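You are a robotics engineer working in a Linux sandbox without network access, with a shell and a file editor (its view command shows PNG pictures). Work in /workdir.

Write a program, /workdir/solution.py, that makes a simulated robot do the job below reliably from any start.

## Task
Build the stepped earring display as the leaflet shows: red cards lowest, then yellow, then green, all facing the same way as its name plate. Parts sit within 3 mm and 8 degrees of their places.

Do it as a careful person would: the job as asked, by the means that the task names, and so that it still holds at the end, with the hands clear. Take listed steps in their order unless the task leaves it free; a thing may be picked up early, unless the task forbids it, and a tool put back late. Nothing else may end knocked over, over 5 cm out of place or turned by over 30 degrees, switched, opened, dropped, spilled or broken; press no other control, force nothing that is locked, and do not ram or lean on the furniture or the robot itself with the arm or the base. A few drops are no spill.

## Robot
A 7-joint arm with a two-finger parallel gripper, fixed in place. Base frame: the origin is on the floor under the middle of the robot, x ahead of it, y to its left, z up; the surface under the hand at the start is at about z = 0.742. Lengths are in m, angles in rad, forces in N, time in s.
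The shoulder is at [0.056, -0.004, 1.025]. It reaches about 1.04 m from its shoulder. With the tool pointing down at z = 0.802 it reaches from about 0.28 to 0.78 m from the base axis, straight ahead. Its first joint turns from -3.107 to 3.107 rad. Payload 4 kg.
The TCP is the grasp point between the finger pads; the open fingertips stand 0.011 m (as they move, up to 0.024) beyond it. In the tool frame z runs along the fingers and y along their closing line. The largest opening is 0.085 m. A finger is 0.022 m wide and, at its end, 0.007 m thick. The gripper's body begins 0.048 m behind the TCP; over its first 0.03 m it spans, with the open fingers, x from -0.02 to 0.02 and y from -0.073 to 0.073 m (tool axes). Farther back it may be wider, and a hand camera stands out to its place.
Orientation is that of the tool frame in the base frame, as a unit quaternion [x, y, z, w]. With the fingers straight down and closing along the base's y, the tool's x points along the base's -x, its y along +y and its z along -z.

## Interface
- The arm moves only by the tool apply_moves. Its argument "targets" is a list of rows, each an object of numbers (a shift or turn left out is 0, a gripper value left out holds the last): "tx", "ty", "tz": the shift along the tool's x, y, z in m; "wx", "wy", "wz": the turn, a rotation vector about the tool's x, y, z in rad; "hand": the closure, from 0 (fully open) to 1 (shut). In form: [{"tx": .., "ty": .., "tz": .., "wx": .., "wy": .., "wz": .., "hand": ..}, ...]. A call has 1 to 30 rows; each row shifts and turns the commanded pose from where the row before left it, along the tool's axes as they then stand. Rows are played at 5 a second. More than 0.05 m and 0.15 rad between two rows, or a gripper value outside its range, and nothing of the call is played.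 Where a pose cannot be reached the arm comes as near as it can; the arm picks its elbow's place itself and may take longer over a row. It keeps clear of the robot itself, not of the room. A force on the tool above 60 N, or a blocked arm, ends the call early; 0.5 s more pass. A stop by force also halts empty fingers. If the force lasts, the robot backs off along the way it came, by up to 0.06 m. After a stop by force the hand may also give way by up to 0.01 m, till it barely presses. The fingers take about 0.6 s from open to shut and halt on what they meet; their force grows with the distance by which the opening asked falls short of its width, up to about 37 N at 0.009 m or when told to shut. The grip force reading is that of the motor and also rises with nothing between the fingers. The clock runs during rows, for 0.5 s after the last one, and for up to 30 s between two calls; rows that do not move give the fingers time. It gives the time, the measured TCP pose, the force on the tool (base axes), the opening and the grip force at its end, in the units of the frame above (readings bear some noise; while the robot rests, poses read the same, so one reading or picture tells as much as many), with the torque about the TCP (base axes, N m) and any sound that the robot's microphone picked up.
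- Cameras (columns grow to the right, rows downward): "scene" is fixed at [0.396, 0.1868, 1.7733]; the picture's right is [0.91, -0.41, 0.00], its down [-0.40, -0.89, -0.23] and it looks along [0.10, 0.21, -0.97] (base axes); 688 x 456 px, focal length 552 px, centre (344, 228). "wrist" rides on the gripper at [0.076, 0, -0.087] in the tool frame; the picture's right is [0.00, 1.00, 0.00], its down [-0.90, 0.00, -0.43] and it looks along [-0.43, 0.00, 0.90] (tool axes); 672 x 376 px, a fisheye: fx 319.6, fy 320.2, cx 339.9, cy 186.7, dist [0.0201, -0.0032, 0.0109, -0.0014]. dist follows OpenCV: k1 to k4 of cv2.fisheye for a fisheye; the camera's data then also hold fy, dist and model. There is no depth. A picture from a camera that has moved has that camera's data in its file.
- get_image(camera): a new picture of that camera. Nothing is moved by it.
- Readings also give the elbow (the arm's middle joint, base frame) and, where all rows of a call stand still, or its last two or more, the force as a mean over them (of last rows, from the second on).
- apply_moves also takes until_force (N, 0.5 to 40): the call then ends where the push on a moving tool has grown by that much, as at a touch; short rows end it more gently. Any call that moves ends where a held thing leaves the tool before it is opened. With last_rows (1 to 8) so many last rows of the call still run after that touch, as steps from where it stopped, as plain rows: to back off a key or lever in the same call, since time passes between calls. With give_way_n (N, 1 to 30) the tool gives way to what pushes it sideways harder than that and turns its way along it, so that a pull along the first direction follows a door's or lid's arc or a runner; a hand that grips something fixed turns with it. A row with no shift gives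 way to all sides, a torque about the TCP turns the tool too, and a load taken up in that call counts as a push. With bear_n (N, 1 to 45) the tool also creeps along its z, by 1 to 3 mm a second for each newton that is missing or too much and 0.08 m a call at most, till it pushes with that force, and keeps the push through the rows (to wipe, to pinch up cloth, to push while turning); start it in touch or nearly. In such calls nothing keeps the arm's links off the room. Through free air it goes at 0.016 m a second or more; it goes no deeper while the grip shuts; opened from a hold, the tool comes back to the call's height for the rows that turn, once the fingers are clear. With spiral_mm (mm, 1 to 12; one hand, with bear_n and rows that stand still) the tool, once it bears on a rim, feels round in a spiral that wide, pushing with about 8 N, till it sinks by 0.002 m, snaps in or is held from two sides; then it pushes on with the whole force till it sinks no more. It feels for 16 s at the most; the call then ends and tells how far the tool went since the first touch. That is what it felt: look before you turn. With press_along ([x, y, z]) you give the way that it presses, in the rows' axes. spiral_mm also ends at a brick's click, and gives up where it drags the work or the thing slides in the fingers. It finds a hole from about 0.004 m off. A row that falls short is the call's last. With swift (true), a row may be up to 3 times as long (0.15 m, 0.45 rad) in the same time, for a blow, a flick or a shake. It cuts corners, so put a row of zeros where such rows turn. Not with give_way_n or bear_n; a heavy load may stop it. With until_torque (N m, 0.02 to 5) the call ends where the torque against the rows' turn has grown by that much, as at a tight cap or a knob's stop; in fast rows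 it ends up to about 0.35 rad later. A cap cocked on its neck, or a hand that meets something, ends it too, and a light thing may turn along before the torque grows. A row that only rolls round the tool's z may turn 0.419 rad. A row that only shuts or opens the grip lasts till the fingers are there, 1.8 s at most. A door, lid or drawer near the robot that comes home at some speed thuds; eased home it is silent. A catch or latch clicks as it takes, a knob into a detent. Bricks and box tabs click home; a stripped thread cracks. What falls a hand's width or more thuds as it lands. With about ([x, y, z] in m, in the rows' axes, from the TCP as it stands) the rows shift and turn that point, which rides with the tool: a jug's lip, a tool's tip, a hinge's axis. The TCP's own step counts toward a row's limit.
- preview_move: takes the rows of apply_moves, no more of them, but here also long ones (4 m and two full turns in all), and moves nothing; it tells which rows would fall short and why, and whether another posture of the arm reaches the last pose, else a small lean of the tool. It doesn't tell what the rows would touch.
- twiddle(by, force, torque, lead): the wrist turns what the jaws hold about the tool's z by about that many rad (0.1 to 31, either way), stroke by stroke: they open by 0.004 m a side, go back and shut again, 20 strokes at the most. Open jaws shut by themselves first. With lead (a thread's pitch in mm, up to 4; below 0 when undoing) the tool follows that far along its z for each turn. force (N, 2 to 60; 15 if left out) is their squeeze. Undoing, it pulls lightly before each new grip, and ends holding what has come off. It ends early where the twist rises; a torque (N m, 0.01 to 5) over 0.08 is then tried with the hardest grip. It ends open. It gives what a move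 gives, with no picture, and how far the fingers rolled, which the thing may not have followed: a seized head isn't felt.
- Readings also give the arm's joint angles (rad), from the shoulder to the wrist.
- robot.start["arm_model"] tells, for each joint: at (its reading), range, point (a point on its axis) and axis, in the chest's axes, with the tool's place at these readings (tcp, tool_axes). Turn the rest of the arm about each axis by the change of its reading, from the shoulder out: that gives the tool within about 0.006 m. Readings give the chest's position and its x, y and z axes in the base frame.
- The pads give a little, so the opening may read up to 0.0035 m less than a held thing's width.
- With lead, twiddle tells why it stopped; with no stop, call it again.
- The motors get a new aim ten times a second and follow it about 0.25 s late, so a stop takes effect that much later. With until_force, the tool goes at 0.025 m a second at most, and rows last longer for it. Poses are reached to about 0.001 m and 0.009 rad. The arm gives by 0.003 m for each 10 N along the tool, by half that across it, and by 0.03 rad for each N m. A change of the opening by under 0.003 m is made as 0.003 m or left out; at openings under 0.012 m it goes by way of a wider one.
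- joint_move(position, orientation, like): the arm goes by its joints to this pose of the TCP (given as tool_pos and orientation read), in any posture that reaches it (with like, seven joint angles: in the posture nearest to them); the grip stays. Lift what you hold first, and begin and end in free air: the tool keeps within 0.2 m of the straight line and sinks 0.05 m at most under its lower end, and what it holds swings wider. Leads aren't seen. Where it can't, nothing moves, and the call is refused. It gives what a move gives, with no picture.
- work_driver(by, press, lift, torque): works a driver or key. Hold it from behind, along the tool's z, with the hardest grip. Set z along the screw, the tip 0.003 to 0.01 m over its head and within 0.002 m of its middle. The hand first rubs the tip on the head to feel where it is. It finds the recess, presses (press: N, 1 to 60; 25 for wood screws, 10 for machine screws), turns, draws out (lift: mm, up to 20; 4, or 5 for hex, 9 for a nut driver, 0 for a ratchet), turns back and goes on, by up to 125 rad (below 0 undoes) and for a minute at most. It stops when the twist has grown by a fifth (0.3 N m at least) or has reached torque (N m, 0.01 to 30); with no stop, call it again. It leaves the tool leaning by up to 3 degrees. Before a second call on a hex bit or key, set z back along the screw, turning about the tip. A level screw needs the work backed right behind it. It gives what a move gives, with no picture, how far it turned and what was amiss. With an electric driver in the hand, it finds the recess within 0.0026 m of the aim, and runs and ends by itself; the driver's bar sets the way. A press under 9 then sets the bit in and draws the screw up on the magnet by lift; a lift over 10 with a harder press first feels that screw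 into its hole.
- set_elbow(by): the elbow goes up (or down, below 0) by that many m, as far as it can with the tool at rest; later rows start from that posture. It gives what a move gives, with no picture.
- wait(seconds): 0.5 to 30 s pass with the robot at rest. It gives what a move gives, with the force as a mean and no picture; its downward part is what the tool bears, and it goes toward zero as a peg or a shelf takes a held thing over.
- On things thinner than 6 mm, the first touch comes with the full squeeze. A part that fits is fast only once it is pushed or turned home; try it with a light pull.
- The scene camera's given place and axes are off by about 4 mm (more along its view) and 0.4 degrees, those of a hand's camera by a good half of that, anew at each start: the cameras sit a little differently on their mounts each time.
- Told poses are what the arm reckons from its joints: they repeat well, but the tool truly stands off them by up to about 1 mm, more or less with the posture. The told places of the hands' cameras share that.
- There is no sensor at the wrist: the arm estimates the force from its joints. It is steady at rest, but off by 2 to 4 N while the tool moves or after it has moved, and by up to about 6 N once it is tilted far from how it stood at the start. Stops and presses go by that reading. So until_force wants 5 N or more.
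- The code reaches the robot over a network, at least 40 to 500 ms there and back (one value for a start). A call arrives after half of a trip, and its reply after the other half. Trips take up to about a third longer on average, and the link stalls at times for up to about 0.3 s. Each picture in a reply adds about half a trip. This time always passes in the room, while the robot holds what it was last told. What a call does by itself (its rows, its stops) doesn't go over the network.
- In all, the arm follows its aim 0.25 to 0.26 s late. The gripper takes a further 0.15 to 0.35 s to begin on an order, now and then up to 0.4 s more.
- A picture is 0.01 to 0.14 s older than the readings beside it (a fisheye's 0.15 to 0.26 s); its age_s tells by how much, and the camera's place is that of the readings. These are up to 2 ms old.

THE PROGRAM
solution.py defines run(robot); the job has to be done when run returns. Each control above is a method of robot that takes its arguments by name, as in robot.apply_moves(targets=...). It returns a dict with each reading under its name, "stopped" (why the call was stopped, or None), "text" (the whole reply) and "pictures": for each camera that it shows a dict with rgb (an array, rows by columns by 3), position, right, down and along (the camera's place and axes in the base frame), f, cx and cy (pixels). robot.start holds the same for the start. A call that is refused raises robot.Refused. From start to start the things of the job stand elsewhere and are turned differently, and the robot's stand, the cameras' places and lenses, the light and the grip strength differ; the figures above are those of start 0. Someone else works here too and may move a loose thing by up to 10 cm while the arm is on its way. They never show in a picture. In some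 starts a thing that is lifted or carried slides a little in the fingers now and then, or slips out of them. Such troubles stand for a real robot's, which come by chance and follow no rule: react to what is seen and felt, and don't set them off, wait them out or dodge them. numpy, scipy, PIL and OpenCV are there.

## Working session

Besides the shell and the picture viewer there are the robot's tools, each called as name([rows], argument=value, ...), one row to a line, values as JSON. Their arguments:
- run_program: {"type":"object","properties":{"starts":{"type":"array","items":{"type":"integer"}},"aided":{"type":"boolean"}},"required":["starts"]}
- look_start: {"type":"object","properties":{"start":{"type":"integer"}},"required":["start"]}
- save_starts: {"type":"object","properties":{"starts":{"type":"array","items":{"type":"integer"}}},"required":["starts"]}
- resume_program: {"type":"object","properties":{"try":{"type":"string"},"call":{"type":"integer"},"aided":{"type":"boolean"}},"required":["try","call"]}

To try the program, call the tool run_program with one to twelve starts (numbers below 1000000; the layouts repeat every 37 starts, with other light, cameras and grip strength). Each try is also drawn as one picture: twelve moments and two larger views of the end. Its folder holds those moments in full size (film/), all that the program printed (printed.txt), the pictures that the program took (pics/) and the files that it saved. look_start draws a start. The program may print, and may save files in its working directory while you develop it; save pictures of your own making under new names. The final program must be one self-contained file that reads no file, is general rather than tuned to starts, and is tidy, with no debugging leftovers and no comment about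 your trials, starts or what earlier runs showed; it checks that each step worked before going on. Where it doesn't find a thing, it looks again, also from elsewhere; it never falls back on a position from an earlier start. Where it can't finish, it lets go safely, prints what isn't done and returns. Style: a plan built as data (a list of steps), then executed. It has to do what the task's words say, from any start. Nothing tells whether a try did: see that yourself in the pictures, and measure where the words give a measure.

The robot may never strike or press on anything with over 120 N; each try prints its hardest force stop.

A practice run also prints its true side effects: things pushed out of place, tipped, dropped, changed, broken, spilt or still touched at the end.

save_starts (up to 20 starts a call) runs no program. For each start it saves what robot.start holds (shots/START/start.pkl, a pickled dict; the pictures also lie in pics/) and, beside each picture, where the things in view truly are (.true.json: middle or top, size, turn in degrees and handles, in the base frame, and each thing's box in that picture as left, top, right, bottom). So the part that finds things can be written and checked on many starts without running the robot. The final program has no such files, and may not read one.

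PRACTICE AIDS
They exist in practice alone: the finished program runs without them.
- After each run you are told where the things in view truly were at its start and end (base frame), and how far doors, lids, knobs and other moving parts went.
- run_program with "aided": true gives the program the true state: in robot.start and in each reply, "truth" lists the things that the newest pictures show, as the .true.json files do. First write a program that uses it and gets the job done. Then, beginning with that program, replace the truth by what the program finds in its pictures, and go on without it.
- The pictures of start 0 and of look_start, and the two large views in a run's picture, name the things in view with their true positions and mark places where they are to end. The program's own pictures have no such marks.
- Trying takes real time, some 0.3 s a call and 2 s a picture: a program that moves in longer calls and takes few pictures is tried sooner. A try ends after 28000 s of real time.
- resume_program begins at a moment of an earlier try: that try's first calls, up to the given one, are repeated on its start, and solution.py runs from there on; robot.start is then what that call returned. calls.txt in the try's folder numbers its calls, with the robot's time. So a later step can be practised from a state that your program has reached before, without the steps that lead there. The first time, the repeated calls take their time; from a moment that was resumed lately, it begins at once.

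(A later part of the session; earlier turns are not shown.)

View /workdir/pics/z0.png

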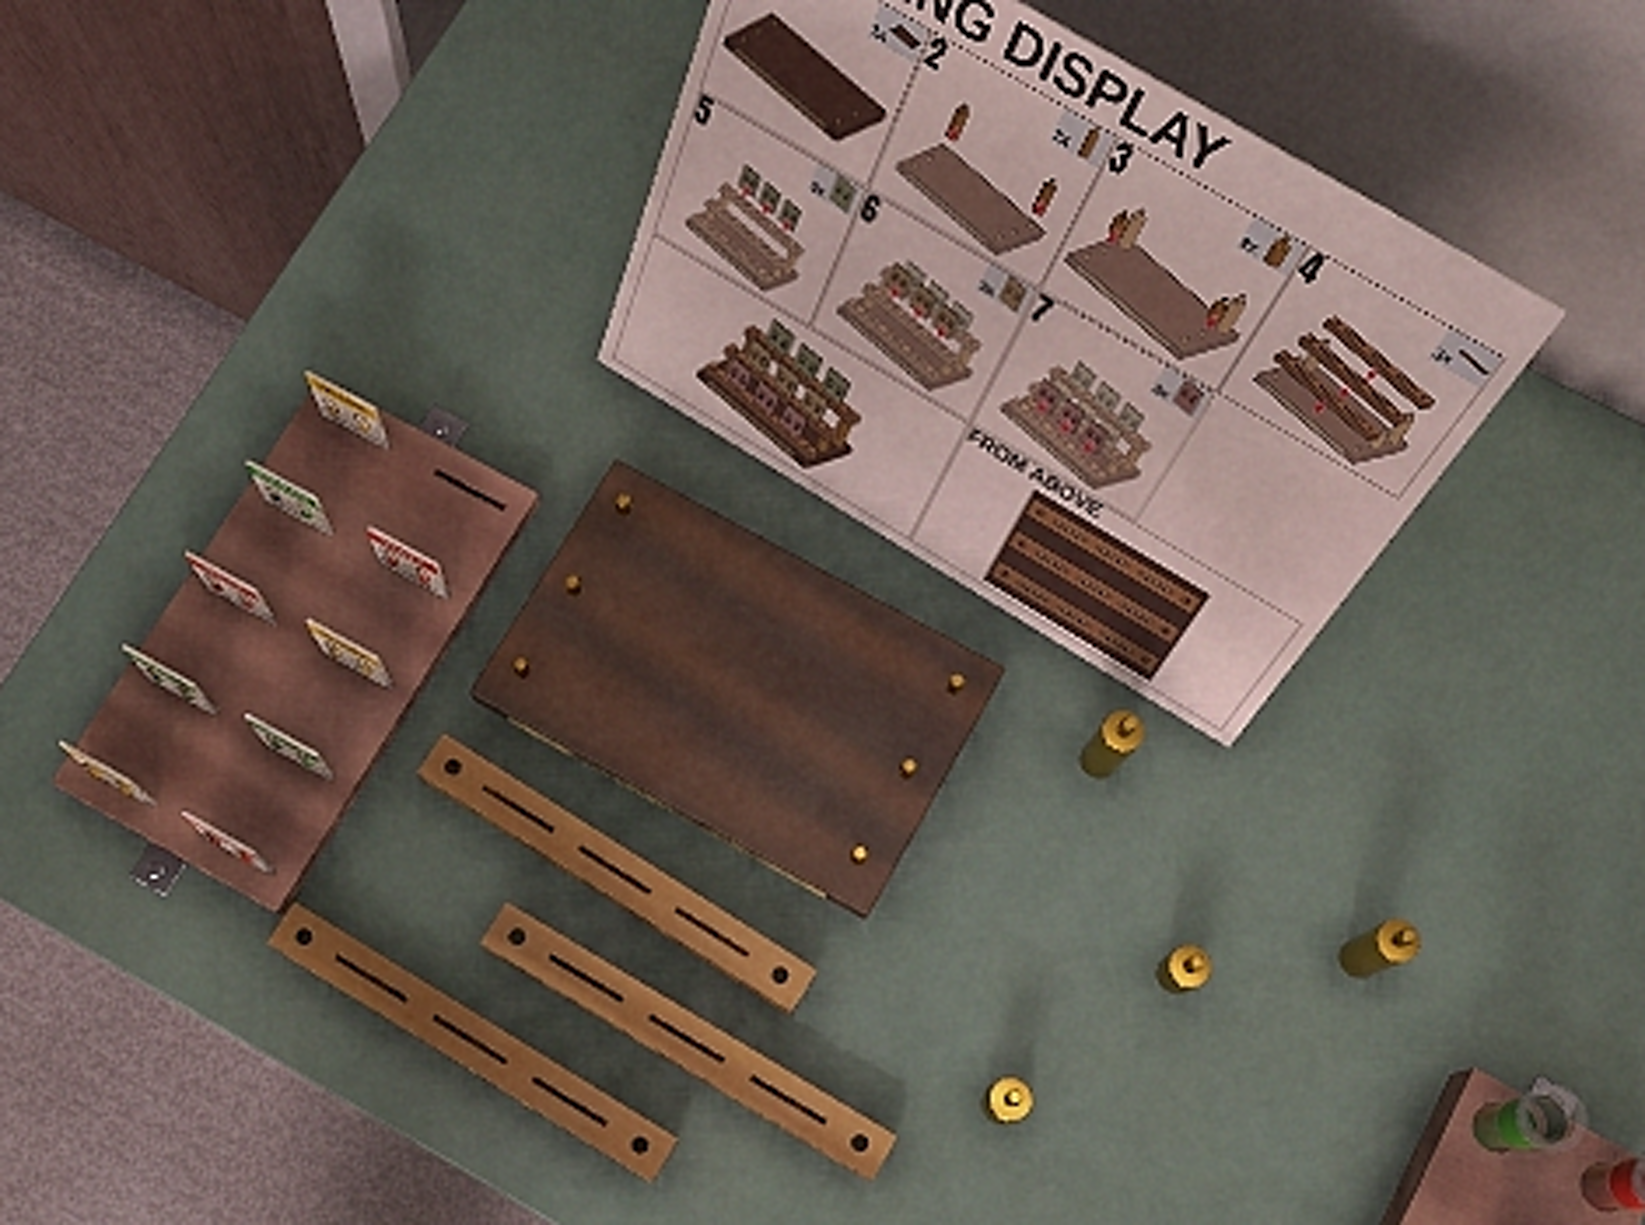

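View /workdir/pics/m0.png

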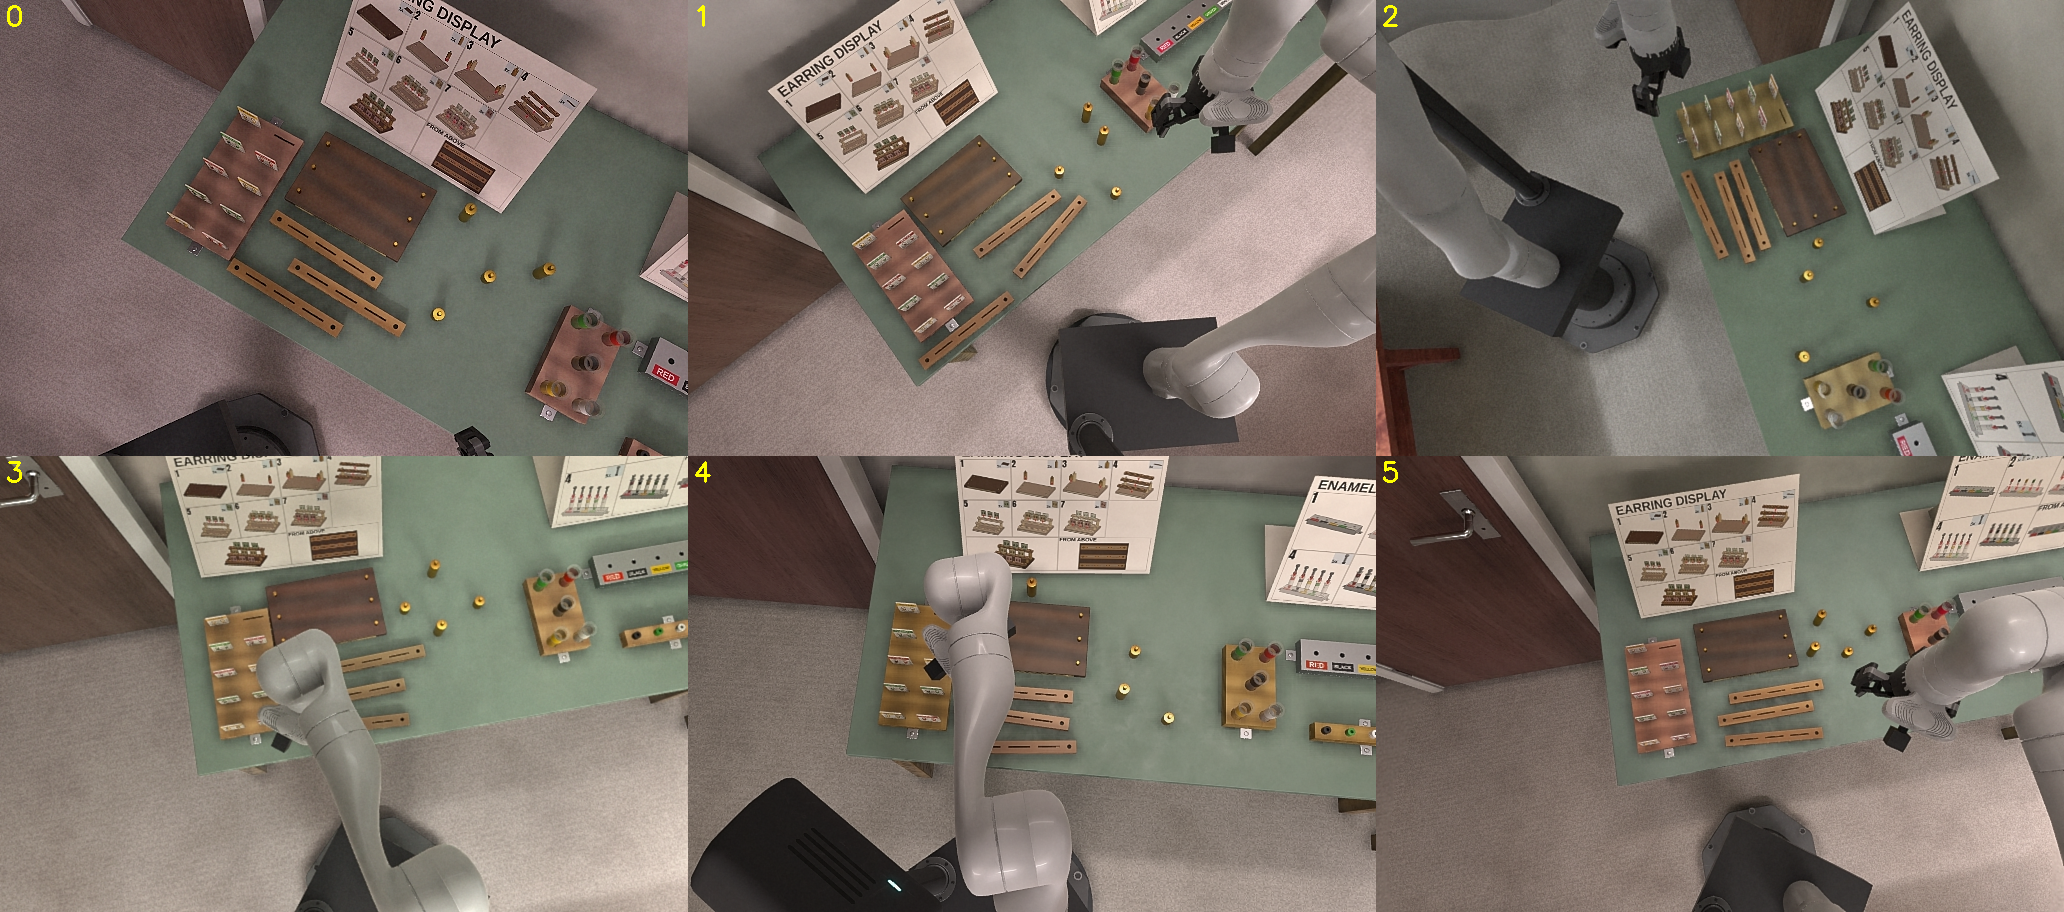

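View /workdir/pics/m6.png

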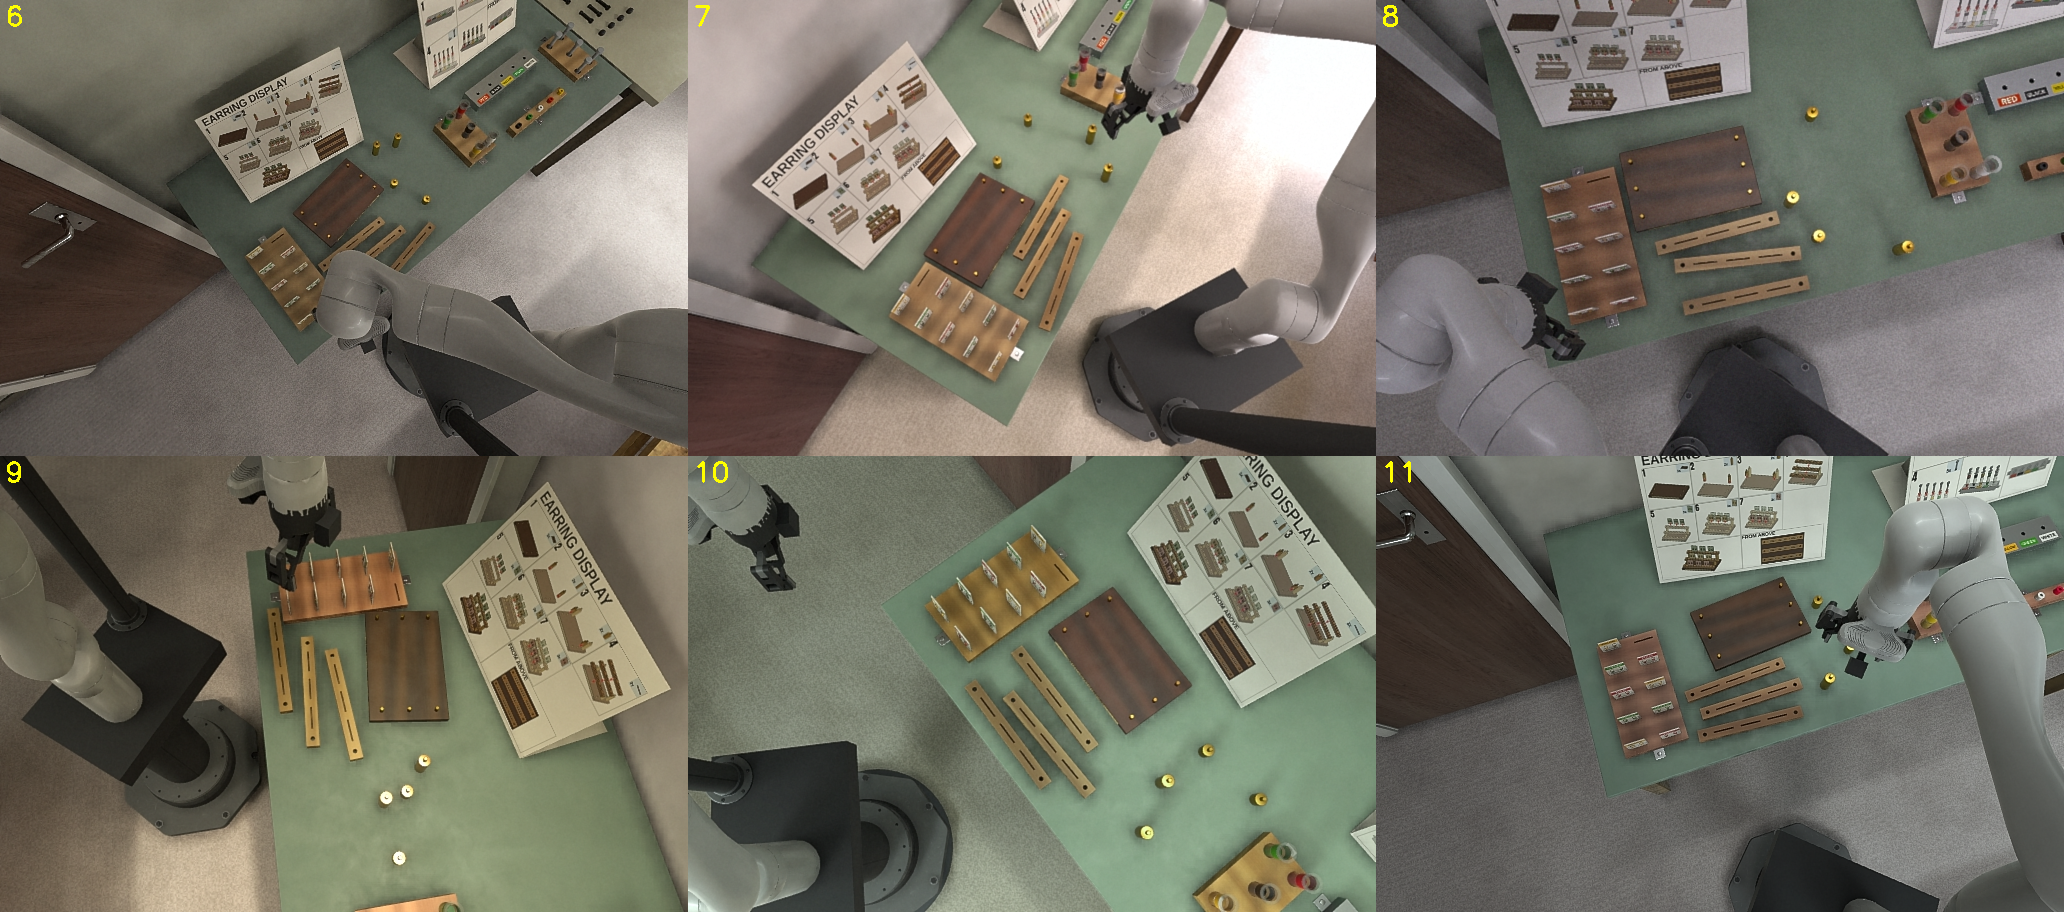

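View /workdir/pics/m12.png

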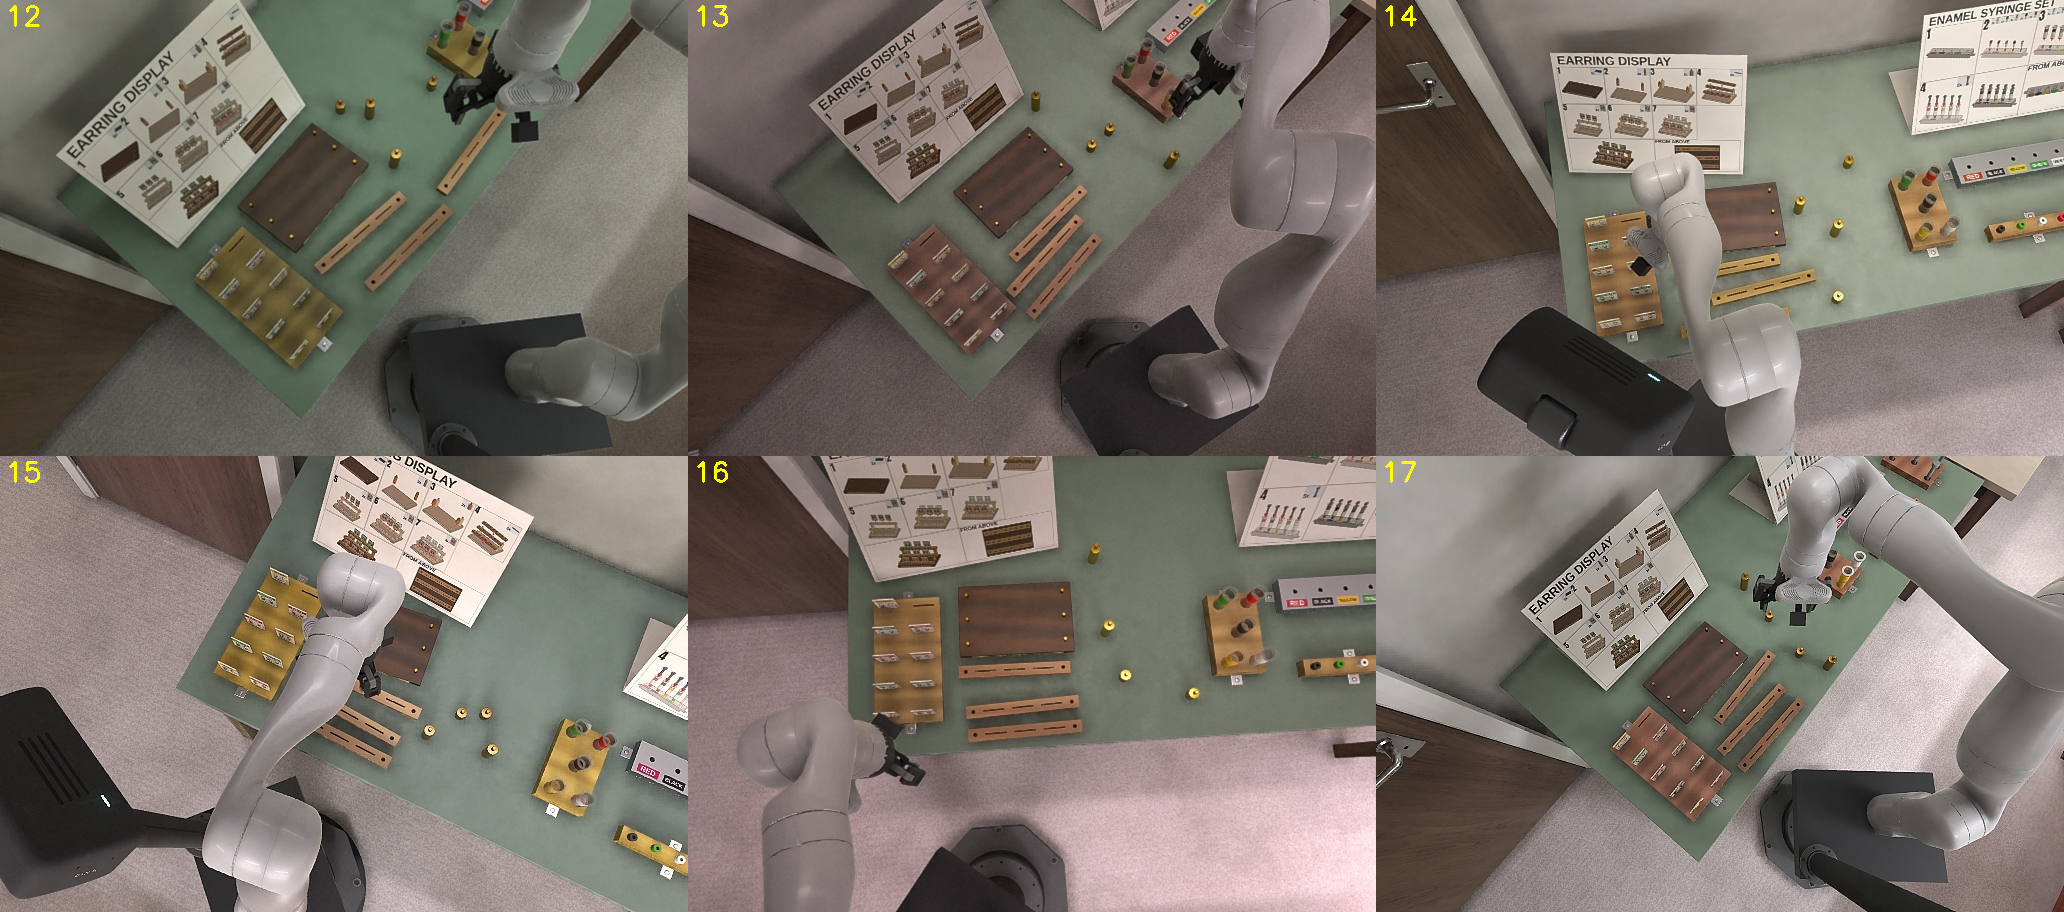

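```bash
cd /workdir; cat > /tmp/t.py <<'E'
import json,pickle,numpy as np
for i in range(20):
    s=pickle.load(open(f'shots/{i}/start.pkl','rb'))
    T={}
    for c in('scene','wrist'):
        for t in json.load(open(f'shots/{i}/pics/000_{c}.true.json'))['things']:
            T[(t['name'],tuple(t['centre']))]=t
    T=list(T.values())
    p=s['pictures']['scene']
    print(i,s['tool_pos'],np.round(s['orientation'],2),s['joint angles'],'f',p['f'],p['position'],s['pictures']['wrist']['f'])
    b=[t for t in T if t['name']=='display base']
    if b: print('   base',b[0]['centre'],b[0]['yaw'],b[0]['size'],'r=%.2f'%np.hypot(*b[0]['centre'][:2]))
    for n in('post','rail','card'):
        L=[t for t in T if t['name'].endswith(n)]
        print('   ',n,len(L),' '.join('%s r%.2f/%d'%(t['name'][0],np.hypot(*t['centre'][:2]),t['yaw']) for t in L),set(tuple(t['size']) for t in L))
    print('   other',set(t['name'] for t in T if not t['name'].endswith(('post','rail','card','base'))))
E
python3 /tmp/t.py
```

```text
0 [0.4926, -0.0142, 1.056] [0. 1. 0. 0.] [-0.792, 0.831, -1.656, 1.44, 0.84, 1.721, 2.4] f 551.7 [0.396  0.1868 1.7733] 319.6
   base [0.555, 0.46, 0.757] -54.0 [0.25, 0.16, 0.03] r=0.72
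    post 4 s r0.74/-154 s r0.62/-165 t r0.82/25 t r0.80/-138 {(0.022, 0.022, 0.074), (0.022, 0.022, 0.044)}
    rail 3 c r0.48/-55 c r0.53/-55 c r0.60/-57 {(0.24, 0.026, 0.016)}
    card 8 r r0.69/-54 r r0.55/-54 r r0.72/-54 y r0.59/-54 y r0.66/-54 y r0.80/-54 g r0.64/-54 g r0.75/-54 {(0.044, 0.002, 0.06)}
   other set()
1 [0.4608, -0.0166, 1.0573] [0. 1. 0. 0.] [2.171, -0.752, 1.424, 1.593, 0.747, 1.653, 2.416] f 432.6 [0.1191 0.2677 1.7182] 319.6
   base [0.507, 0.419, 0.748] -52.0 [0.25, 0.16, 0.03] r=0.66
    post 4 s r0.56/140 s r0.47/-155 t r0.61/-12 t r0.68/92 {(0.022, 0.022, 0.074), (0.022, 0.022, 0.044)}
    rail 3 c r0.45/-56 c r0.43/-45 c r0.50/-56 {(0.24, 0.026, 0.016)}
    card 8 r r0.64/-55 r r0.50/-55 r r0.66/-55 y r0.53/-55 y r0.61/-55 y r0.75/-55 g r0.59/-55 g r0.69/-55 {(0.044, 0.002, 0.06)}
   other set()
2 [0.2615, 0.3785, 1.077] [0. 1. 0. 0.] [1.037, 0.284, -0.056, 1.422, 0.016, 1.436, 2.047] f 418.5 [0.5231 0.0182 1.7398] 319.6
   base [0.55, 0.447, 0.76] -45.0 [0.25, 0.16, 0.03] r=0.71
    post 4 s r0.73/-101 s r0.85/138 t r0.71/-93 t r0.69/122 {(0.022, 0.022, 0.074), (0.022, 0.022, 0.044)}
    rail 3 c r0.46/-44 c r0.53/-49 c r0.58/-49 {(0.24, 0.026, 0.016)}
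    card 8 r r0.66/-48 r r0.52/-48 r r0.69/-48 y r0.54/-48 y r0.64/-48 y r0.77/-48 g r0.60/-48 g r0.71/-48 {(0.044, 0.002, 0.06)}
   other set()
3 [0.3025, 0.3584, 1.0439] [0. 1. 0. 0.] [0.953, 0.307, -0.03, 1.497, 0.009, 1.337, 2.159] f 626.4 [0.1748 0.2302 2.1155] 319.6
   base [0.544, 0.471, 0.761] -51.0 [0.25, 0.16, 0.03] r=0.72
    post 4 s r0.74/-14 s r0.71/-47 t r0.66/119 t r0.80/-46 {(0.022, 0.022, 0.074), (0.022, 0.022, 0.044)}
    rail 3 c r0.45/-55 c r0.52/-50 c r0.59/-50 {(0.24, 0.026, 0.016)}
    card 8 r r0.66/-52 r r0.53/-52 r r0.70/-52 y r0.56/-52 y r0.64/-52 y r0.78/-52 g r0.61/-52 g r0.72/-52 {(0.044, 0.002, 0.06)}
   other set()
4 [0.2492, 0.4071, 1.0416] [0. 1. 0. 0.] [1.124, 0.346, -0.012, 1.449, 0.005, 1.347, 2.005] f 626.4 [0.1304 0.1079 2.0603] 319.6
   base [0.394, 0.479, 0.748] -40.0 [0.25, 0.16, 0.03] r=0.62
    post 4 s r0.55/-93 s r0.65/-71 t r0.55/-15 t r0.73/-51 {(0.022, 0.022, 0.074), (0.022, 0.022, 0.044)}
    rail 3 c r0.37/-34 c r0.44/-43 c r0.49/-39 {(0.24, 0.026, 0.016)}
    card 8 r r0.60/-40 r r0.46/-40 r r0.63/-40 y r0.50/-40 y r0.57/-40 y r0.71/-40 g r0.55/-40 g r0.66/-40 {(0.044, 0.002, 0.06)}
   other set()
5 [0.4509, 0.0898, 1.0937] [0. 1. 0. 0.] [-0.564, 0.436, -1.218, 1.438, 0.408, 1.546, 2.51] f 398.7 [0.21   0.2851 1.7413] 319.6
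   base [0.559, 0.377, 0.761] -54.0 [0.25, 0.16, 0.03] r=0.67
    post 4 s r0.74/2 s r0.67/65 t r0.74/-109 t r0.65/-66 {(0.022, 0.022, 0.074), (0.022, 0.022, 0.044)}
    rail 3 c r0.43/-59 c r0.49/-55 c r0.54/-55 {(0.24, 0.026, 0.016)}
    card 8 r r0.64/-54 r r0.50/-54 r r0.67/-54 y r0.53/-54 y r0.61/-54 y r0.75/-54 g r0.58/-54 g r0.69/-54 {(0.044, 0.002, 0.06)}
   other set()
6 [0.3326, 0.3183, 1.0093] [0. 1. 0. 0.] [0.845, 0.298, -0.019, 1.625, 0.005, 1.216, 2.276] f 336.6 [0.3166 0.3329 1.734 ] 319.6
   base [0.63, 0.21, 0.747] -66.0 [0.25, 0.16, 0.03] r=0.66
    post 4 s r0.52/-166 s r0.61/39 t r0.74/86 t r0.74/89 {(0.022, 0.022, 0.074), (0.022, 0.022, 0.044)}
    rail 3 c r0.40/114 c r0.47/-75 c r0.54/-76 {(0.24, 0.026, 0.016)}
    card 8 r r0.66/-75 r r0.52/-75 r r0.68/-75 y r0.56/-75 y r0.62/-75 y r0.76/-75 g r0.61/-75 g r0.71/-75 {(0.044, 0.002, 0.06)}
   other set()
7 [0.4952, 0.0156, 0.9838] [0. 1. 0. 0.] [-0.719, 0.733, -1.349, 1.599, 0.723, 1.401, 2.438] f 424.8 [0.1435 0.4302 1.7087] 319.6
   base [0.519, 0.366, 0.761] -56.0 [0.25, 0.16, 0.03] r=0.64
    post 4 s r0.71/125 s r0.75/142 t r0.62/-16 t r0.50/0 {(0.022, 0.022, 0.074), (0.022, 0.022, 0.044)}
    rail 3 c r0.41/-47 c r0.47/-56 c r0.53/-55 {(0.24, 0.026, 0.016)}
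    card 8 r r0.62/-56 r r0.48/-56 r r0.65/-56 y r0.51/-56 y r0.59/-56 y r0.73/-56 g r0.57/-56 g r0.68/-56 {(0.044, 0.002, 0.06)}
   other set()
8 [0.0635, 0.4624, 1.057] [0. 1. 0. 0.] [1.604, 0.368, 0.066, 1.365, -0.024, 1.408, 1.602] f 544.5 [0.2052 0.2763 1.7866] 319.6
   base [0.382, 0.463, 0.762] -43.0 [0.25, 0.16, 0.03] r=0.60
    post 4 s r0.71/173 s r0.47/-107 t r0.53/-30 t r0.49/-163 {(0.022, 0.022, 0.074), (0.022, 0.022, 0.044)}
    rail 3 c r0.36/-44 c r0.42/-50 c r0.48/-41 {(0.24, 0.026, 0.016)}
    card 8 r r0.59/-41 r r0.44/-41 r r0.61/-41 y r0.48/-41 y r0.56/-41 y r0.69/-41 g r0.53/-41 g r0.64/-41 {(0.044, 0.002, 0.06)}
   other set()
9 [0.3648, 0.2795, 1.089] [0. 1. 0. 0.] [0.646, 0.248, -0.124, 1.435, 0.031, 1.461, 2.372] f 490.6 [ 0.6247 -0.0759  1.6953] 319.6
   base [0.536, 0.357, 0.762] -60.0 [0.25, 0.16, 0.03] r=0.64
    post 4 s r0.70/-165 s r0.67/127 t r0.64/-144 t r0.68/47 {(0.022, 0.022, 0.074), (0.022, 0.022, 0.044)}
    rail 3 c r0.38/-51 c r0.45/124 c r0.51/-48 {(0.24, 0.026, 0.016)}
    card 8 r r0.57/-52 r r0.44/-52 r r0.61/-52 y r0.46/-52 y r0.55/-52 y r0.69/-52 g r0.52/-52 g r0.63/-52 {(0.044, 0.002, 0.06)}
   other set()
10 [0.1607, 0.4706, 0.9932] [0. 1. 0. 0.] [1.33, 0.452, -0.042, 1.445, 0.019, 1.243, 1.768] f 563.9 [0.4902 0.0323 1.8031] 319.6
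   base [0.697, 0.311, 0.755] -61.0 [0.25, 0.16, 0.03] r=0.76
    post 4 s r0.84/130 s r0.91/-65 t r0.74/174 t r0.69/-7 {(0.022, 0.022, 0.074), (0.022, 0.022, 0.044)}
    rail 3 c r0.50/120 c r0.56/-58 c r0.61/-60 {(0.24, 0.026, 0.016)}
    card 8 r r0.69/-59 r r0.55/-59 r r0.73/-59 y r0.57/-59 y r0.67/-59 y r0.80/-59 g r0.63/-59 g r0.74/-59 {(0.044, 0.002, 0.06)}
   other set()
11 [0.4874, 0.2402, 1.0264] [0. 1. 0. 0.] [0.456, 0.454, -0.086, 1.335, 0.038, 1.354, 2.599] f 443.9 [0.1417 0.3403 1.7323] 319.6
   base [0.581, 0.45, 0.758] 136.0 [0.25, 0.16, 0.03] r=0.73
    post 4 s r0.64/118 s r0.76/97 t r0.67/-132 t r0.55/-108 {(0.022, 0.022, 0.074), (0.022, 0.022, 0.044)}
    rail 3 c r0.50/-53 c r0.55/-49 c r0.61/-47 {(0.24, 0.026, 0.016)}
    card 8 r r0.71/-49 r r0.57/-49 r r0.74/-49 y r0.61/-49 y r0.68/-49 y r0.82/-49 g r0.66/-49 g r0.77/-49 {(0.044, 0.002, 0.06)}
   other set()
12 [0.4473, 0.1064, 1.0932] [0. 1. 0. 0.] [-0.527, 0.445, -1.23, 1.438, 0.417, 1.548, 2.461] f 485.9 [0.1172 0.3569 1.736 ] 319.6
   base [0.494, 0.4, 0.76] -45.0 [0.25, 0.16, 0.03] r=0.64
    post 4 s r0.73/166 s r0.71/-179 t r0.56/141 t r0.69/-91 {(0.022, 0.022, 0.074), (0.022, 0.022, 0.044)}
    rail 3 c r0.39/-52 c r0.48/-55 c r0.53/136 {(0.24, 0.026, 0.016)}
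    card 8 r r0.57/-46 r r0.44/-46 r r0.61/-46 y r0.46/-46 y r0.55/-46 y r0.69/-46 g r0.52/-46 g r0.63/-46 {(0.044, 0.002, 0.06)}
   other set()
13 [0.4785, -0.2587, 1.0475] [-0.  1. -0.  0.] [-0.216, 0.469, 0.565, 1.297, -0.248, 1.44, -2.374] f 456.2 [0.2397 0.2345 1.7836] 319.6
   base [0.62, 0.063, 0.764] -77.0 [0.25, 0.16, 0.03] r=0.62
    post 4 s r0.62/104 s r0.65/72 t r0.54/-47 t r0.77/-124 {(0.022, 0.022, 0.074), (0.022, 0.022, 0.044)}
    rail 3 c r0.37/-72 c r0.43/-73 c r0.49/-75 {(0.24, 0.026, 0.016)}
    card 8 r r0.58/-75 r r0.44/-75 r r0.61/-75 y r0.47/-75 y r0.55/-75 y r0.69/-75 g r0.52/-75 g r0.64/-75 {(0.044, 0.002, 0.06)}
   other set()
14 [0.2309, 0.3777, 0.9885] [0. 1. 0. 0.] [1.133, 0.307, -0.012, 1.682, 0.003, 1.152, 1.995] f 626.4 [0.0043 0.0444 2.0941] 319.6
   base [0.422, 0.438, 0.756] -37.0 [0.25, 0.16, 0.03] r=0.61
    post 4 s r0.81/98 s r0.48/-165 t r0.65/-100 t r0.63/100 {(0.022, 0.022, 0.074), (0.022, 0.022, 0.044)}
    rail 3 c r0.36/-34 c r0.45/151 c r0.48/-33 {(0.24, 0.026, 0.016)}
    card 8 r r0.54/-33 r r0.41/-33 r r0.58/-33 y r0.43/-33 y r0.52/-33 y r0.66/-33 g r0.49/-33 g r0.60/-33 {(0.044, 0.002, 0.06)}
   other set()
15 [0.3353, 0.315, 1.0668] [0. 1. 0. 0.] [0.843, 0.26, -0.009, 1.485, 0.002, 1.393, 2.29] f 626.4 [0.208  0.0412 2.0735] 319.6
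   base [0.445, 0.443, 0.751] -41.0 [0.25, 0.16, 0.03] r=0.63
    post 4 s r0.58/-40 s r0.62/2 t r0.57/-18 t r0.50/30 {(0.022, 0.022, 0.074), (0.022, 0.022, 0.044)}
    rail 3 c r0.38/-49 c r0.43/-51 c r0.50/-47 {(0.24, 0.026, 0.016)}
    card 8 r r0.60/-47 r r0.45/-47 r r0.62/-47 y r0.49/-47 y r0.56/-47 y r0.70/-47 g r0.54/-47 g r0.65/-47 {(0.044, 0.002, 0.06)}
   other set()
16 [0.3014, 0.3472, 0.985] [0. 1. 0. 0.] [0.951, 0.33, -0.012, 1.663, 0.003, 1.148, 2.178] f 480.3 [0.4052 0.1403 1.7657] 319.6
   base [0.661, 0.351, 0.758] -54.0 [0.25, 0.16, 0.03] r=0.75
    post 4 s r0.73/151 s r0.69/-120 t r0.77/1 t r0.92/137 {(0.022, 0.022, 0.074), (0.022, 0.022, 0.044)}
    rail 3 c r0.51/-52 c r0.56/-51 c r0.63/-54 {(0.24, 0.026, 0.016)}
    card 8 r r0.68/-53 r r0.55/-53 r r0.73/-53 y r0.56/-53 y r0.67/-53 y r0.80/-53 g r0.62/-53 g r0.74/-53 {(0.044, 0.002, 0.06)}
   other set()
17 [0.4659, 0.2788, 1.0254] [ 0.  1.  0. -0.] [0.424, 0.476, -0.288, 1.321, 0.133, 1.363, 2.435] f 384.6 [0.0658 0.4132 1.7328] 319.6
   base [0.415, 0.48, 0.764] -40.0 [0.25, 0.16, 0.03] r=0.63
    post 4 s r0.51/57 s r0.64/-128 t r0.77/-175 t r0.46/7 {(0.022, 0.022, 0.074), (0.022, 0.022, 0.044)}
    rail 3 c r0.37/-41 c r0.44/-42 c r0.51/-37 {(0.24, 0.026, 0.016)}
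    card 8 r r0.57/-37 r r0.44/-37 r r0.61/-37 y r0.47/-37 y r0.55/-37 y r0.69/-37 g r0.52/-37 g r0.63/-37 {(0.044, 0.002, 0.06)}
   other set()
18 [0.2436, 0.3902, 1.0111] [0. 1. 0. 0.] [1.129, 0.325, 0.002, 1.581, 0.0, 1.236, 2.016] f 444.1 [0.2083 0.4497 1.7703] 319.6
   base [0.443, 0.565, 0.757] -51.0 [0.25, 0.16, 0.03] r=0.72
    post 4 s r0.78/-57 s r0.76/-42 t r0.52/-94 t r0.68/41 {(0.022, 0.022, 0.074), (0.022, 0.022, 0.044)}
    rail 3 c r0.46/-41 c r0.52/-45 c r0.58/-41 {(0.24, 0.026, 0.016)}
    card 8 r r0.69/-41 r r0.55/-41 r r0.72/-41 y r0.59/-41 y r0.66/-41 y r0.80/-41 g r0.64/-41 g r0.75/-41 {(0.044, 0.002, 0.06)}
   other set()
19 [0.4039, 0.2207, 1.0844] [0. 1. 0. 0.] [0.127, 0.284, -0.599, 1.452, 0.161, 1.452, 2.416] f 491.8 [0.2392 0.4095 1.727 ] 319.6
   base [0.622, 0.411, 0.764] -52.0 [0.25, 0.16, 0.03] r=0.75
    post 4 s r0.81/6 s r0.71/96 t r0.66/116 t r0.60/-167 {(0.022, 0.022, 0.074), (0.022, 0.022, 0.044)}
    rail 3 c r0.50/-56 c r0.57/-60 c r0.62/-53 {(0.24, 0.026, 0.016)}
    card 8 r r0.70/-53 r r0.56/-53 r r0.73/-53 y r0.58/-53 y r0.68/-53 y r0.81/-53 g r0.64/-53 g r0.75/-53 {(0.044, 0.002, 0.06)}
   other set()
```

save_starts(starts=[20,21,22,23,24,25,26,27,28,29,30,31,32,33,34,35,36,37,48,74])

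```text
shots/20: start.pkl, pics/000_scene.true.json, pics/000_wrist.true.json
shots/21: start.pkl, pics/000_scene.true.json, pics/000_wrist.true.json
shots/22: start.pkl, pics/000_scene.true.json, pics/000_wrist.true.json
shots/23: start.pkl, pics/000_scene.true.json, pics/000_wrist.true.json
shots/24: start.pkl, pics/000_scene.true.json, pics/000_wrist.true.json
shots/25: start.pkl, pics/000_scene.true.json, pics/000_wrist.true.json
shots/26: start.pkl, pics/000_scene.true.json, pics/000_wrist.true.json
shots/27: start.pkl, pics/000_scene.true.json, pics/000_wrist.true.json
shots/28: start.pkl, pics/000_scene.true.json, pics/000_wrist.true.json
shots/29: start.pkl, pics/000_scene.true.json, pics/000_wrist.true.json
shots/30: start.pkl, pics/000_scene.true.json, pics/000_wrist.true.json
shots/31: start.pkl, pics/000_scene.true.json, pics/000_wrist.true.json
shots/32: start.pkl, pics/000_scene.true.json, pics/000_wrist.true.json
shots/33: start.pkl, pics/000_scene.true.json, pics/000_wrist.true.json
shots/34: start.pkl, pics/000_scene.true.json, pics/000_wrist.true.json
shots/35: start.pkl, pics/000_scene.true.json, pics/000_wrist.true.json
shots/36: start.pkl, pics/000_scene.true.json, pics/000_wrist.true.json
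shots/37: start.pkl, pics/000_scene.true.json, pics/000_wrist.true.json
shots/48: start.pkl, pics/000_scene.true.json, pics/000_wrist.true.json
shots/74: start.pkl, pics/000_scene.true.json, pics/000_wrist.true.json
```

```bash
cd /workdir; cat > /tmp/t.py <<'E'
import json,pickle,numpy as np,cv2
for i in list(range(38))+[48,74]:
    s=pickle.load(open(f'shots/{i}/start.pkl','rb'))
    T={}
    for c in('scene','wrist'):
        for t in json.load(open(f'shots/{i}/pics/000_{c}.true.json'))['things']:
            T[(t['name'],tuple(t['centre']))]=t
    T=list(T.values())
    sh=np.array([0.06,0])
    b=[t for t in T if t['name']=='display base'][0]
    a=np.radians(b['yaw']);u=np.array([np.cos(a),np.sin(a)]);n=np.array([-u[1],u[0]])
    d=np.array(b['centre'][:2])-sh
    C=[t for t in T if t['name'].endswith('card')]
    a=np.radians(C[0]['yaw']);cu=np.array([np.cos(a),np.sin(a)]);cn=np.array([-cu[1],cu[0]])
    print(i,'base yaw %d n %.3f u %.3f z %.3f'%(b['yaw'],d@n,d@u,b['foot_top_z'][0]),'cards',set(t['yaw'] for t in C),'nmax %.3f'%max((np.array(t['centre'][:2])-sh)@cn for t in C),'umin %.3f'%min((np.array(t['centre'][:2])-sh)@cu for t in C),'post max %.3f'%max(np.linalg.norm(np.array(t['centre'][:2])-sh) for t in T if t['name'].endswith('post')),'rail min %.3f'%min(np.linalg.norm(np.array(t['centre'][:2])-sh) for t in T if t['name'].endswith('rail')),s['chest position'],s['arm_model']['point'][0],s['pictures']['scene']['rgb'].shape)
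s=pickle.load(open(f'shots/11/start.pkl','rb'))
im=s['pictures']['scene']['rgb'][:,:,::-1]
cv2.imwrite('pics/z0.png',cv2.resize(im[100:320,200:460],None,fx=4,fy=4,interpolation=cv2.INTER_CUBIC))
E
python3 /tmp/t.py
```

```text
0 base yaw -54 n 0.671 u -0.081 z 0.742 cards {-54.0} nmax 0.691 umin -0.344 post max 0.761 rail min 0.441 [0.0003, 0.0001, 1.0249] [0.06, 0.0, -0.1284] (456, 688, 3)
1 base yaw -52 n 0.610 u -0.055 z 0.733 cards {-55.0} nmax 0.633 umin -0.335 post max 0.622 rail min 0.380 [0.0, -0.0, 1.0248] [0.06, 0.0, -0.1284] (456, 688, 3)
2 base yaw -45 n 0.663 u 0.030 z 0.745 cards {-48.0} nmax 0.695 umin -0.258 post max 0.792 rail min 0.418 [0.0, -0.0, 1.0248] [0.06, 0.0, -0.1284] (456, 688, 3)
3 base yaw -51 n 0.673 u -0.061 z 0.746 cards {-52.0} nmax 0.678 umin -0.313 post max 0.742 rail min 0.406 [0.0001, 0.0, 1.0249] [0.06, 0.0, -0.1284] (456, 688, 3)
4 base yaw -40 n 0.582 u -0.052 z 0.733 cards {-40.0} nmax 0.615 umin -0.325 post max 0.694 rail min 0.341 [-0.0002, 0.0003, 1.0248] [0.06, 0.0, -0.1284] (456, 688, 3)
5 base yaw -54 n 0.625 u -0.012 z 0.746 cards {-54.0} nmax 0.654 umin -0.288 post max 0.684 rail min 0.377 [0.0001, 0.0001, 1.0249] [0.06, 0.0, -0.1284] (456, 688, 3)
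6 base yaw -66 n 0.606 u 0.040 z 0.732 cards {-75.0} nmax 0.629 umin -0.350 post max 0.679 rail min 0.346 [0.0, 0.0001, 1.0246] [0.06, 0.0, -0.1284] (456, 688, 3)
7 base yaw -56 n 0.585 u -0.047 z 0.746 cards {-56.0} nmax 0.634 umin -0.295 post max 0.689 rail min 0.361 [0.0, 0.0001, 1.025] [0.06, 0.0, -0.1284] (456, 688, 3)
8 base yaw -43 n 0.558 u -0.080 z 0.747 cards {-41.0} nmax 0.603 umin -0.311 post max 0.656 rail min 0.315 [0.0001, -0.0, 1.0248] [0.06, 0.0, -0.1284] (456, 688, 3)
9 base yaw -60 n 0.591 u -0.071 z 0.747 cards {-52.0} nmax 0.611 umin -0.237 post max 0.638 rail min 0.339 [-0.0001, -0.0, 1.0249] [0.06, 0.0, -0.1284] (456, 688, 3)
10 base yaw -61 n 0.708 u 0.037 z 0.740 cards {-59.0} nmax 0.728 umin -0.223 post max 0.845 rail min 0.448 [-0.0, 0.0001, 1.0249] [0.06, 0.0, -0.1284] (456, 688, 3)
11 base yaw 136 n -0.686 u -0.062 z 0.743 cards {-49.0} nmax 0.725 umin -0.332 post max 0.706 rail min 0.461 [-0.0001, -0.0001, 1.0247] [0.06, 0.0, -0.1284] (456, 688, 3)
12 base yaw -45 n 0.590 u 0.024 z 0.745 cards {-46.0} nmax 0.612 umin -0.249 post max 0.679 rail min 0.337 [0.0001, -0.0001, 1.0248] [0.06, 0.0, -0.1284] (456, 688, 3)
13 base yaw -77 n 0.560 u 0.065 z 0.749 cards {-75.0} nmax 0.598 umin -0.237 post max 0.713 rail min 0.313 [0.0001, -0.0001, 1.0249] [0.06, 0.0, -0.1284] (456, 688, 3)
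14 base yaw -37 n 0.568 u 0.026 z 0.741 cards {-33.0} nmax 0.601 umin -0.234 post max 0.755 rail min 0.320 [0.0001, 0.0002, 1.0247] [0.06, 0.0, -0.1284] (456, 688, 3)
15 base yaw -41 n 0.587 u -0.000 z 0.736 cards {-47.0} nmax 0.604 umin -0.317 post max 0.564 rail min 0.339 [0.0001, 0.0, 1.0246] [0.06, 0.0, -0.1284] (456, 688, 3)
16 base yaw -54 n 0.693 u 0.069 z 0.743 cards {-53.0} nmax 0.734 umin -0.195 post max 0.864 rail min 0.453 [0.0, -0.0, 1.0248] [0.06, 0.0, -0.1284] (456, 688, 3)
17 base yaw -40 n 0.596 u -0.037 z 0.749 cards {-37.0} nmax 0.613 umin -0.271 post max 0.713 rail min 0.335 [-0.0, -0.0, 1.0248] [0.06, 0.0, -0.1284] (456, 688, 3)
18 base yaw -51 n 0.653 u -0.198 z 0.742 cards {-41.0} nmax 0.705 umin -0.347 post max 0.725 rail min 0.425 [-0.0001, -0.0001, 1.0252] [0.06, 0.0, -0.1284] (456, 688, 3)
19 base yaw -52 n 0.696 u 0.022 z 0.749 cards {-53.0} nmax 0.731 umin -0.258 post max 0.755 rail min 0.447 [-0.0001, 0.0001, 1.0247] [0.06, 0.0, -0.1284] (456, 688, 3)
20 base yaw 130 n -0.577 u 0.055 z 0.738 cards {-51.0} nmax 0.581 umin -0.335 post max 0.585 rail min 0.297 [0.0, 0.0001, 1.0248] [0.06, 0.0, -0.1284] (456, 688, 3)
21 base yaw -49 n 0.539 u -0.079 z 0.746 cards {-49.0} nmax 0.587 umin -0.368 post max 0.583 rail min 0.338 [-0.0, 0.0001, 1.0247] [0.06, 0.0, -0.1284] (456, 688, 3)
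22 base yaw 138 n -0.677 u 0.054 z 0.749 cards {-42.0} nmax 0.696 umin -0.365 post max 0.773 rail min 0.444 [-0.0001, 0.0002, 1.0249] [0.06, 0.0, -0.1284] (456, 688, 3)
23 base yaw -41 n 0.576 u 0.001 z 0.735 cards {-41.0} nmax 0.595 umin -0.309 post max 0.708 rail min 0.322 [-0.0, -0.0001, 1.0248] [0.06, 0.0, -0.1284] (456, 688, 3)
24 base yaw -40 n 0.638 u -0.026 z 0.739 cards {-49.0} nmax 0.659 umin -0.383 post max 0.634 rail min 0.405 [-0.0001, 0.0, 1.0248] [0.06, 0.0, -0.1284] (456, 688, 3)
25 base yaw -60 n 0.555 u -0.087 z 0.748 cards {-56.0} nmax 0.585 umin -0.326 post max 0.553 rail min 0.336 [-0.0001, 0.0, 1.0249] [0.06, 0.0, -0.1284] (456, 688, 3)
26 base yaw -52 n 0.591 u -0.081 z 0.748 cards {-45.0} nmax 0.622 umin -0.322 post max 0.743 rail min 0.344 [0.0001, -0.0001, 1.0248] [0.06, 0.0, -0.1284] (456, 688, 3)
27 base yaw -33 n 0.584 u -0.042 z 0.746 cards {-35.0} nmax 0.588 umin -0.324 post max 0.710 rail min 0.318 [-0.0001, 0.0, 1.0251] [0.06, 0.0, -0.1284] (456, 688, 3)
28 base yaw 132 n -0.652 u -0.059 z 0.736 cards {-53.0} nmax 0.683 umin -0.283 post max 0.718 rail min 0.424 [-0.0, 0.0, 1.0248] [0.06, 0.0, -0.1284] (456, 688, 3)
29 base yaw -45 n 0.615 u 0.064 z 0.735 cards {-51.0} nmax 0.632 umin -0.262 post max 0.708 rail min 0.359 [-0.0, 0.0, 1.0247] [0.06, 0.0, -0.1284] (456, 688, 3)
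30 base yaw -36 n 0.560 u -0.058 z 0.744 cards {-38.0} nmax 0.592 umin -0.371 post max 0.609 rail min 0.325 [0.0001, -0.0, 1.0247] [0.06, 0.0, -0.1284] (456, 688, 3)
31 base yaw 138 n -0.661 u 0.146 z 0.737 cards {-37.0} nmax 0.687 umin -0.403 post max 0.684 rail min 0.417 [0.0001, 0.0002, 1.0249] [0.06, 0.0, -0.1284] (456, 688, 3)
32 base yaw -59 n 0.542 u -0.148 z 0.732 cards {-50.0} nmax 0.587 umin -0.330 post max 0.663 rail min 0.315 [-0.0001, 0.0001, 1.0246] [0.06, 0.0, -0.1284] (456, 688, 3)
33 base yaw -63 n 0.637 u -0.140 z 0.748 cards {-57.0} nmax 0.668 umin -0.325 post max 0.787 rail min 0.466 [-0.0001, 0.0001, 1.0249] [0.06, 0.0, -0.1284] (456, 688, 3)
34 base yaw -58 n 0.680 u 0.109 z 0.750 cards {-59.0} nmax 0.721 umin -0.216 post max 0.854 rail min 0.439 [0.0001, -0.0, 1.0249] [0.06, 0.0, -0.1284] (456, 688, 3)
35 base yaw -63 n 0.631 u -0.145 z 0.743 cards {-54.0} nmax 0.664 umin -0.350 post max 0.818 rail min 0.395 [0.0, -0.0002, 1.0247] [0.06, 0.0, -0.1284] (456, 688, 3)
36 base yaw -58 n 0.630 u 0.027 z 0.739 cards {-55.0} nmax 0.663 umin -0.327 post max 0.792 rail min 0.401 [-0.0002, -0.0, 1.0247] [0.06, 0.0, -0.1284] (456, 688, 3)
37 base yaw -54 n 0.671 u -0.081 z 0.749 cards {-54.0} nmax 0.691 umin -0.344 post max 0.761 rail min 0.441 [0.0001, -0.0002, 1.0248] [0.06, 0.0, -0.1284] (456, 688, 3)
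48 base yaw 136 n -0.686 u -0.062 z 0.747 cards {-49.0} nmax 0.725 umin -0.332 post max 0.706 rail min 0.461 [0.0001, -0.0001, 1.0248] [0.06, 0.0, -0.1284] (456, 688, 3)
74 base yaw -54 n 0.671 u -0.081 z 0.739 cards {-54.0} nmax 0.691 umin -0.344 post max 0.761 rail min 0.441 [-0.0, 0.0002, 1.0249] [0.06, 0.0, -0.1284] (456, 688, 3)
```

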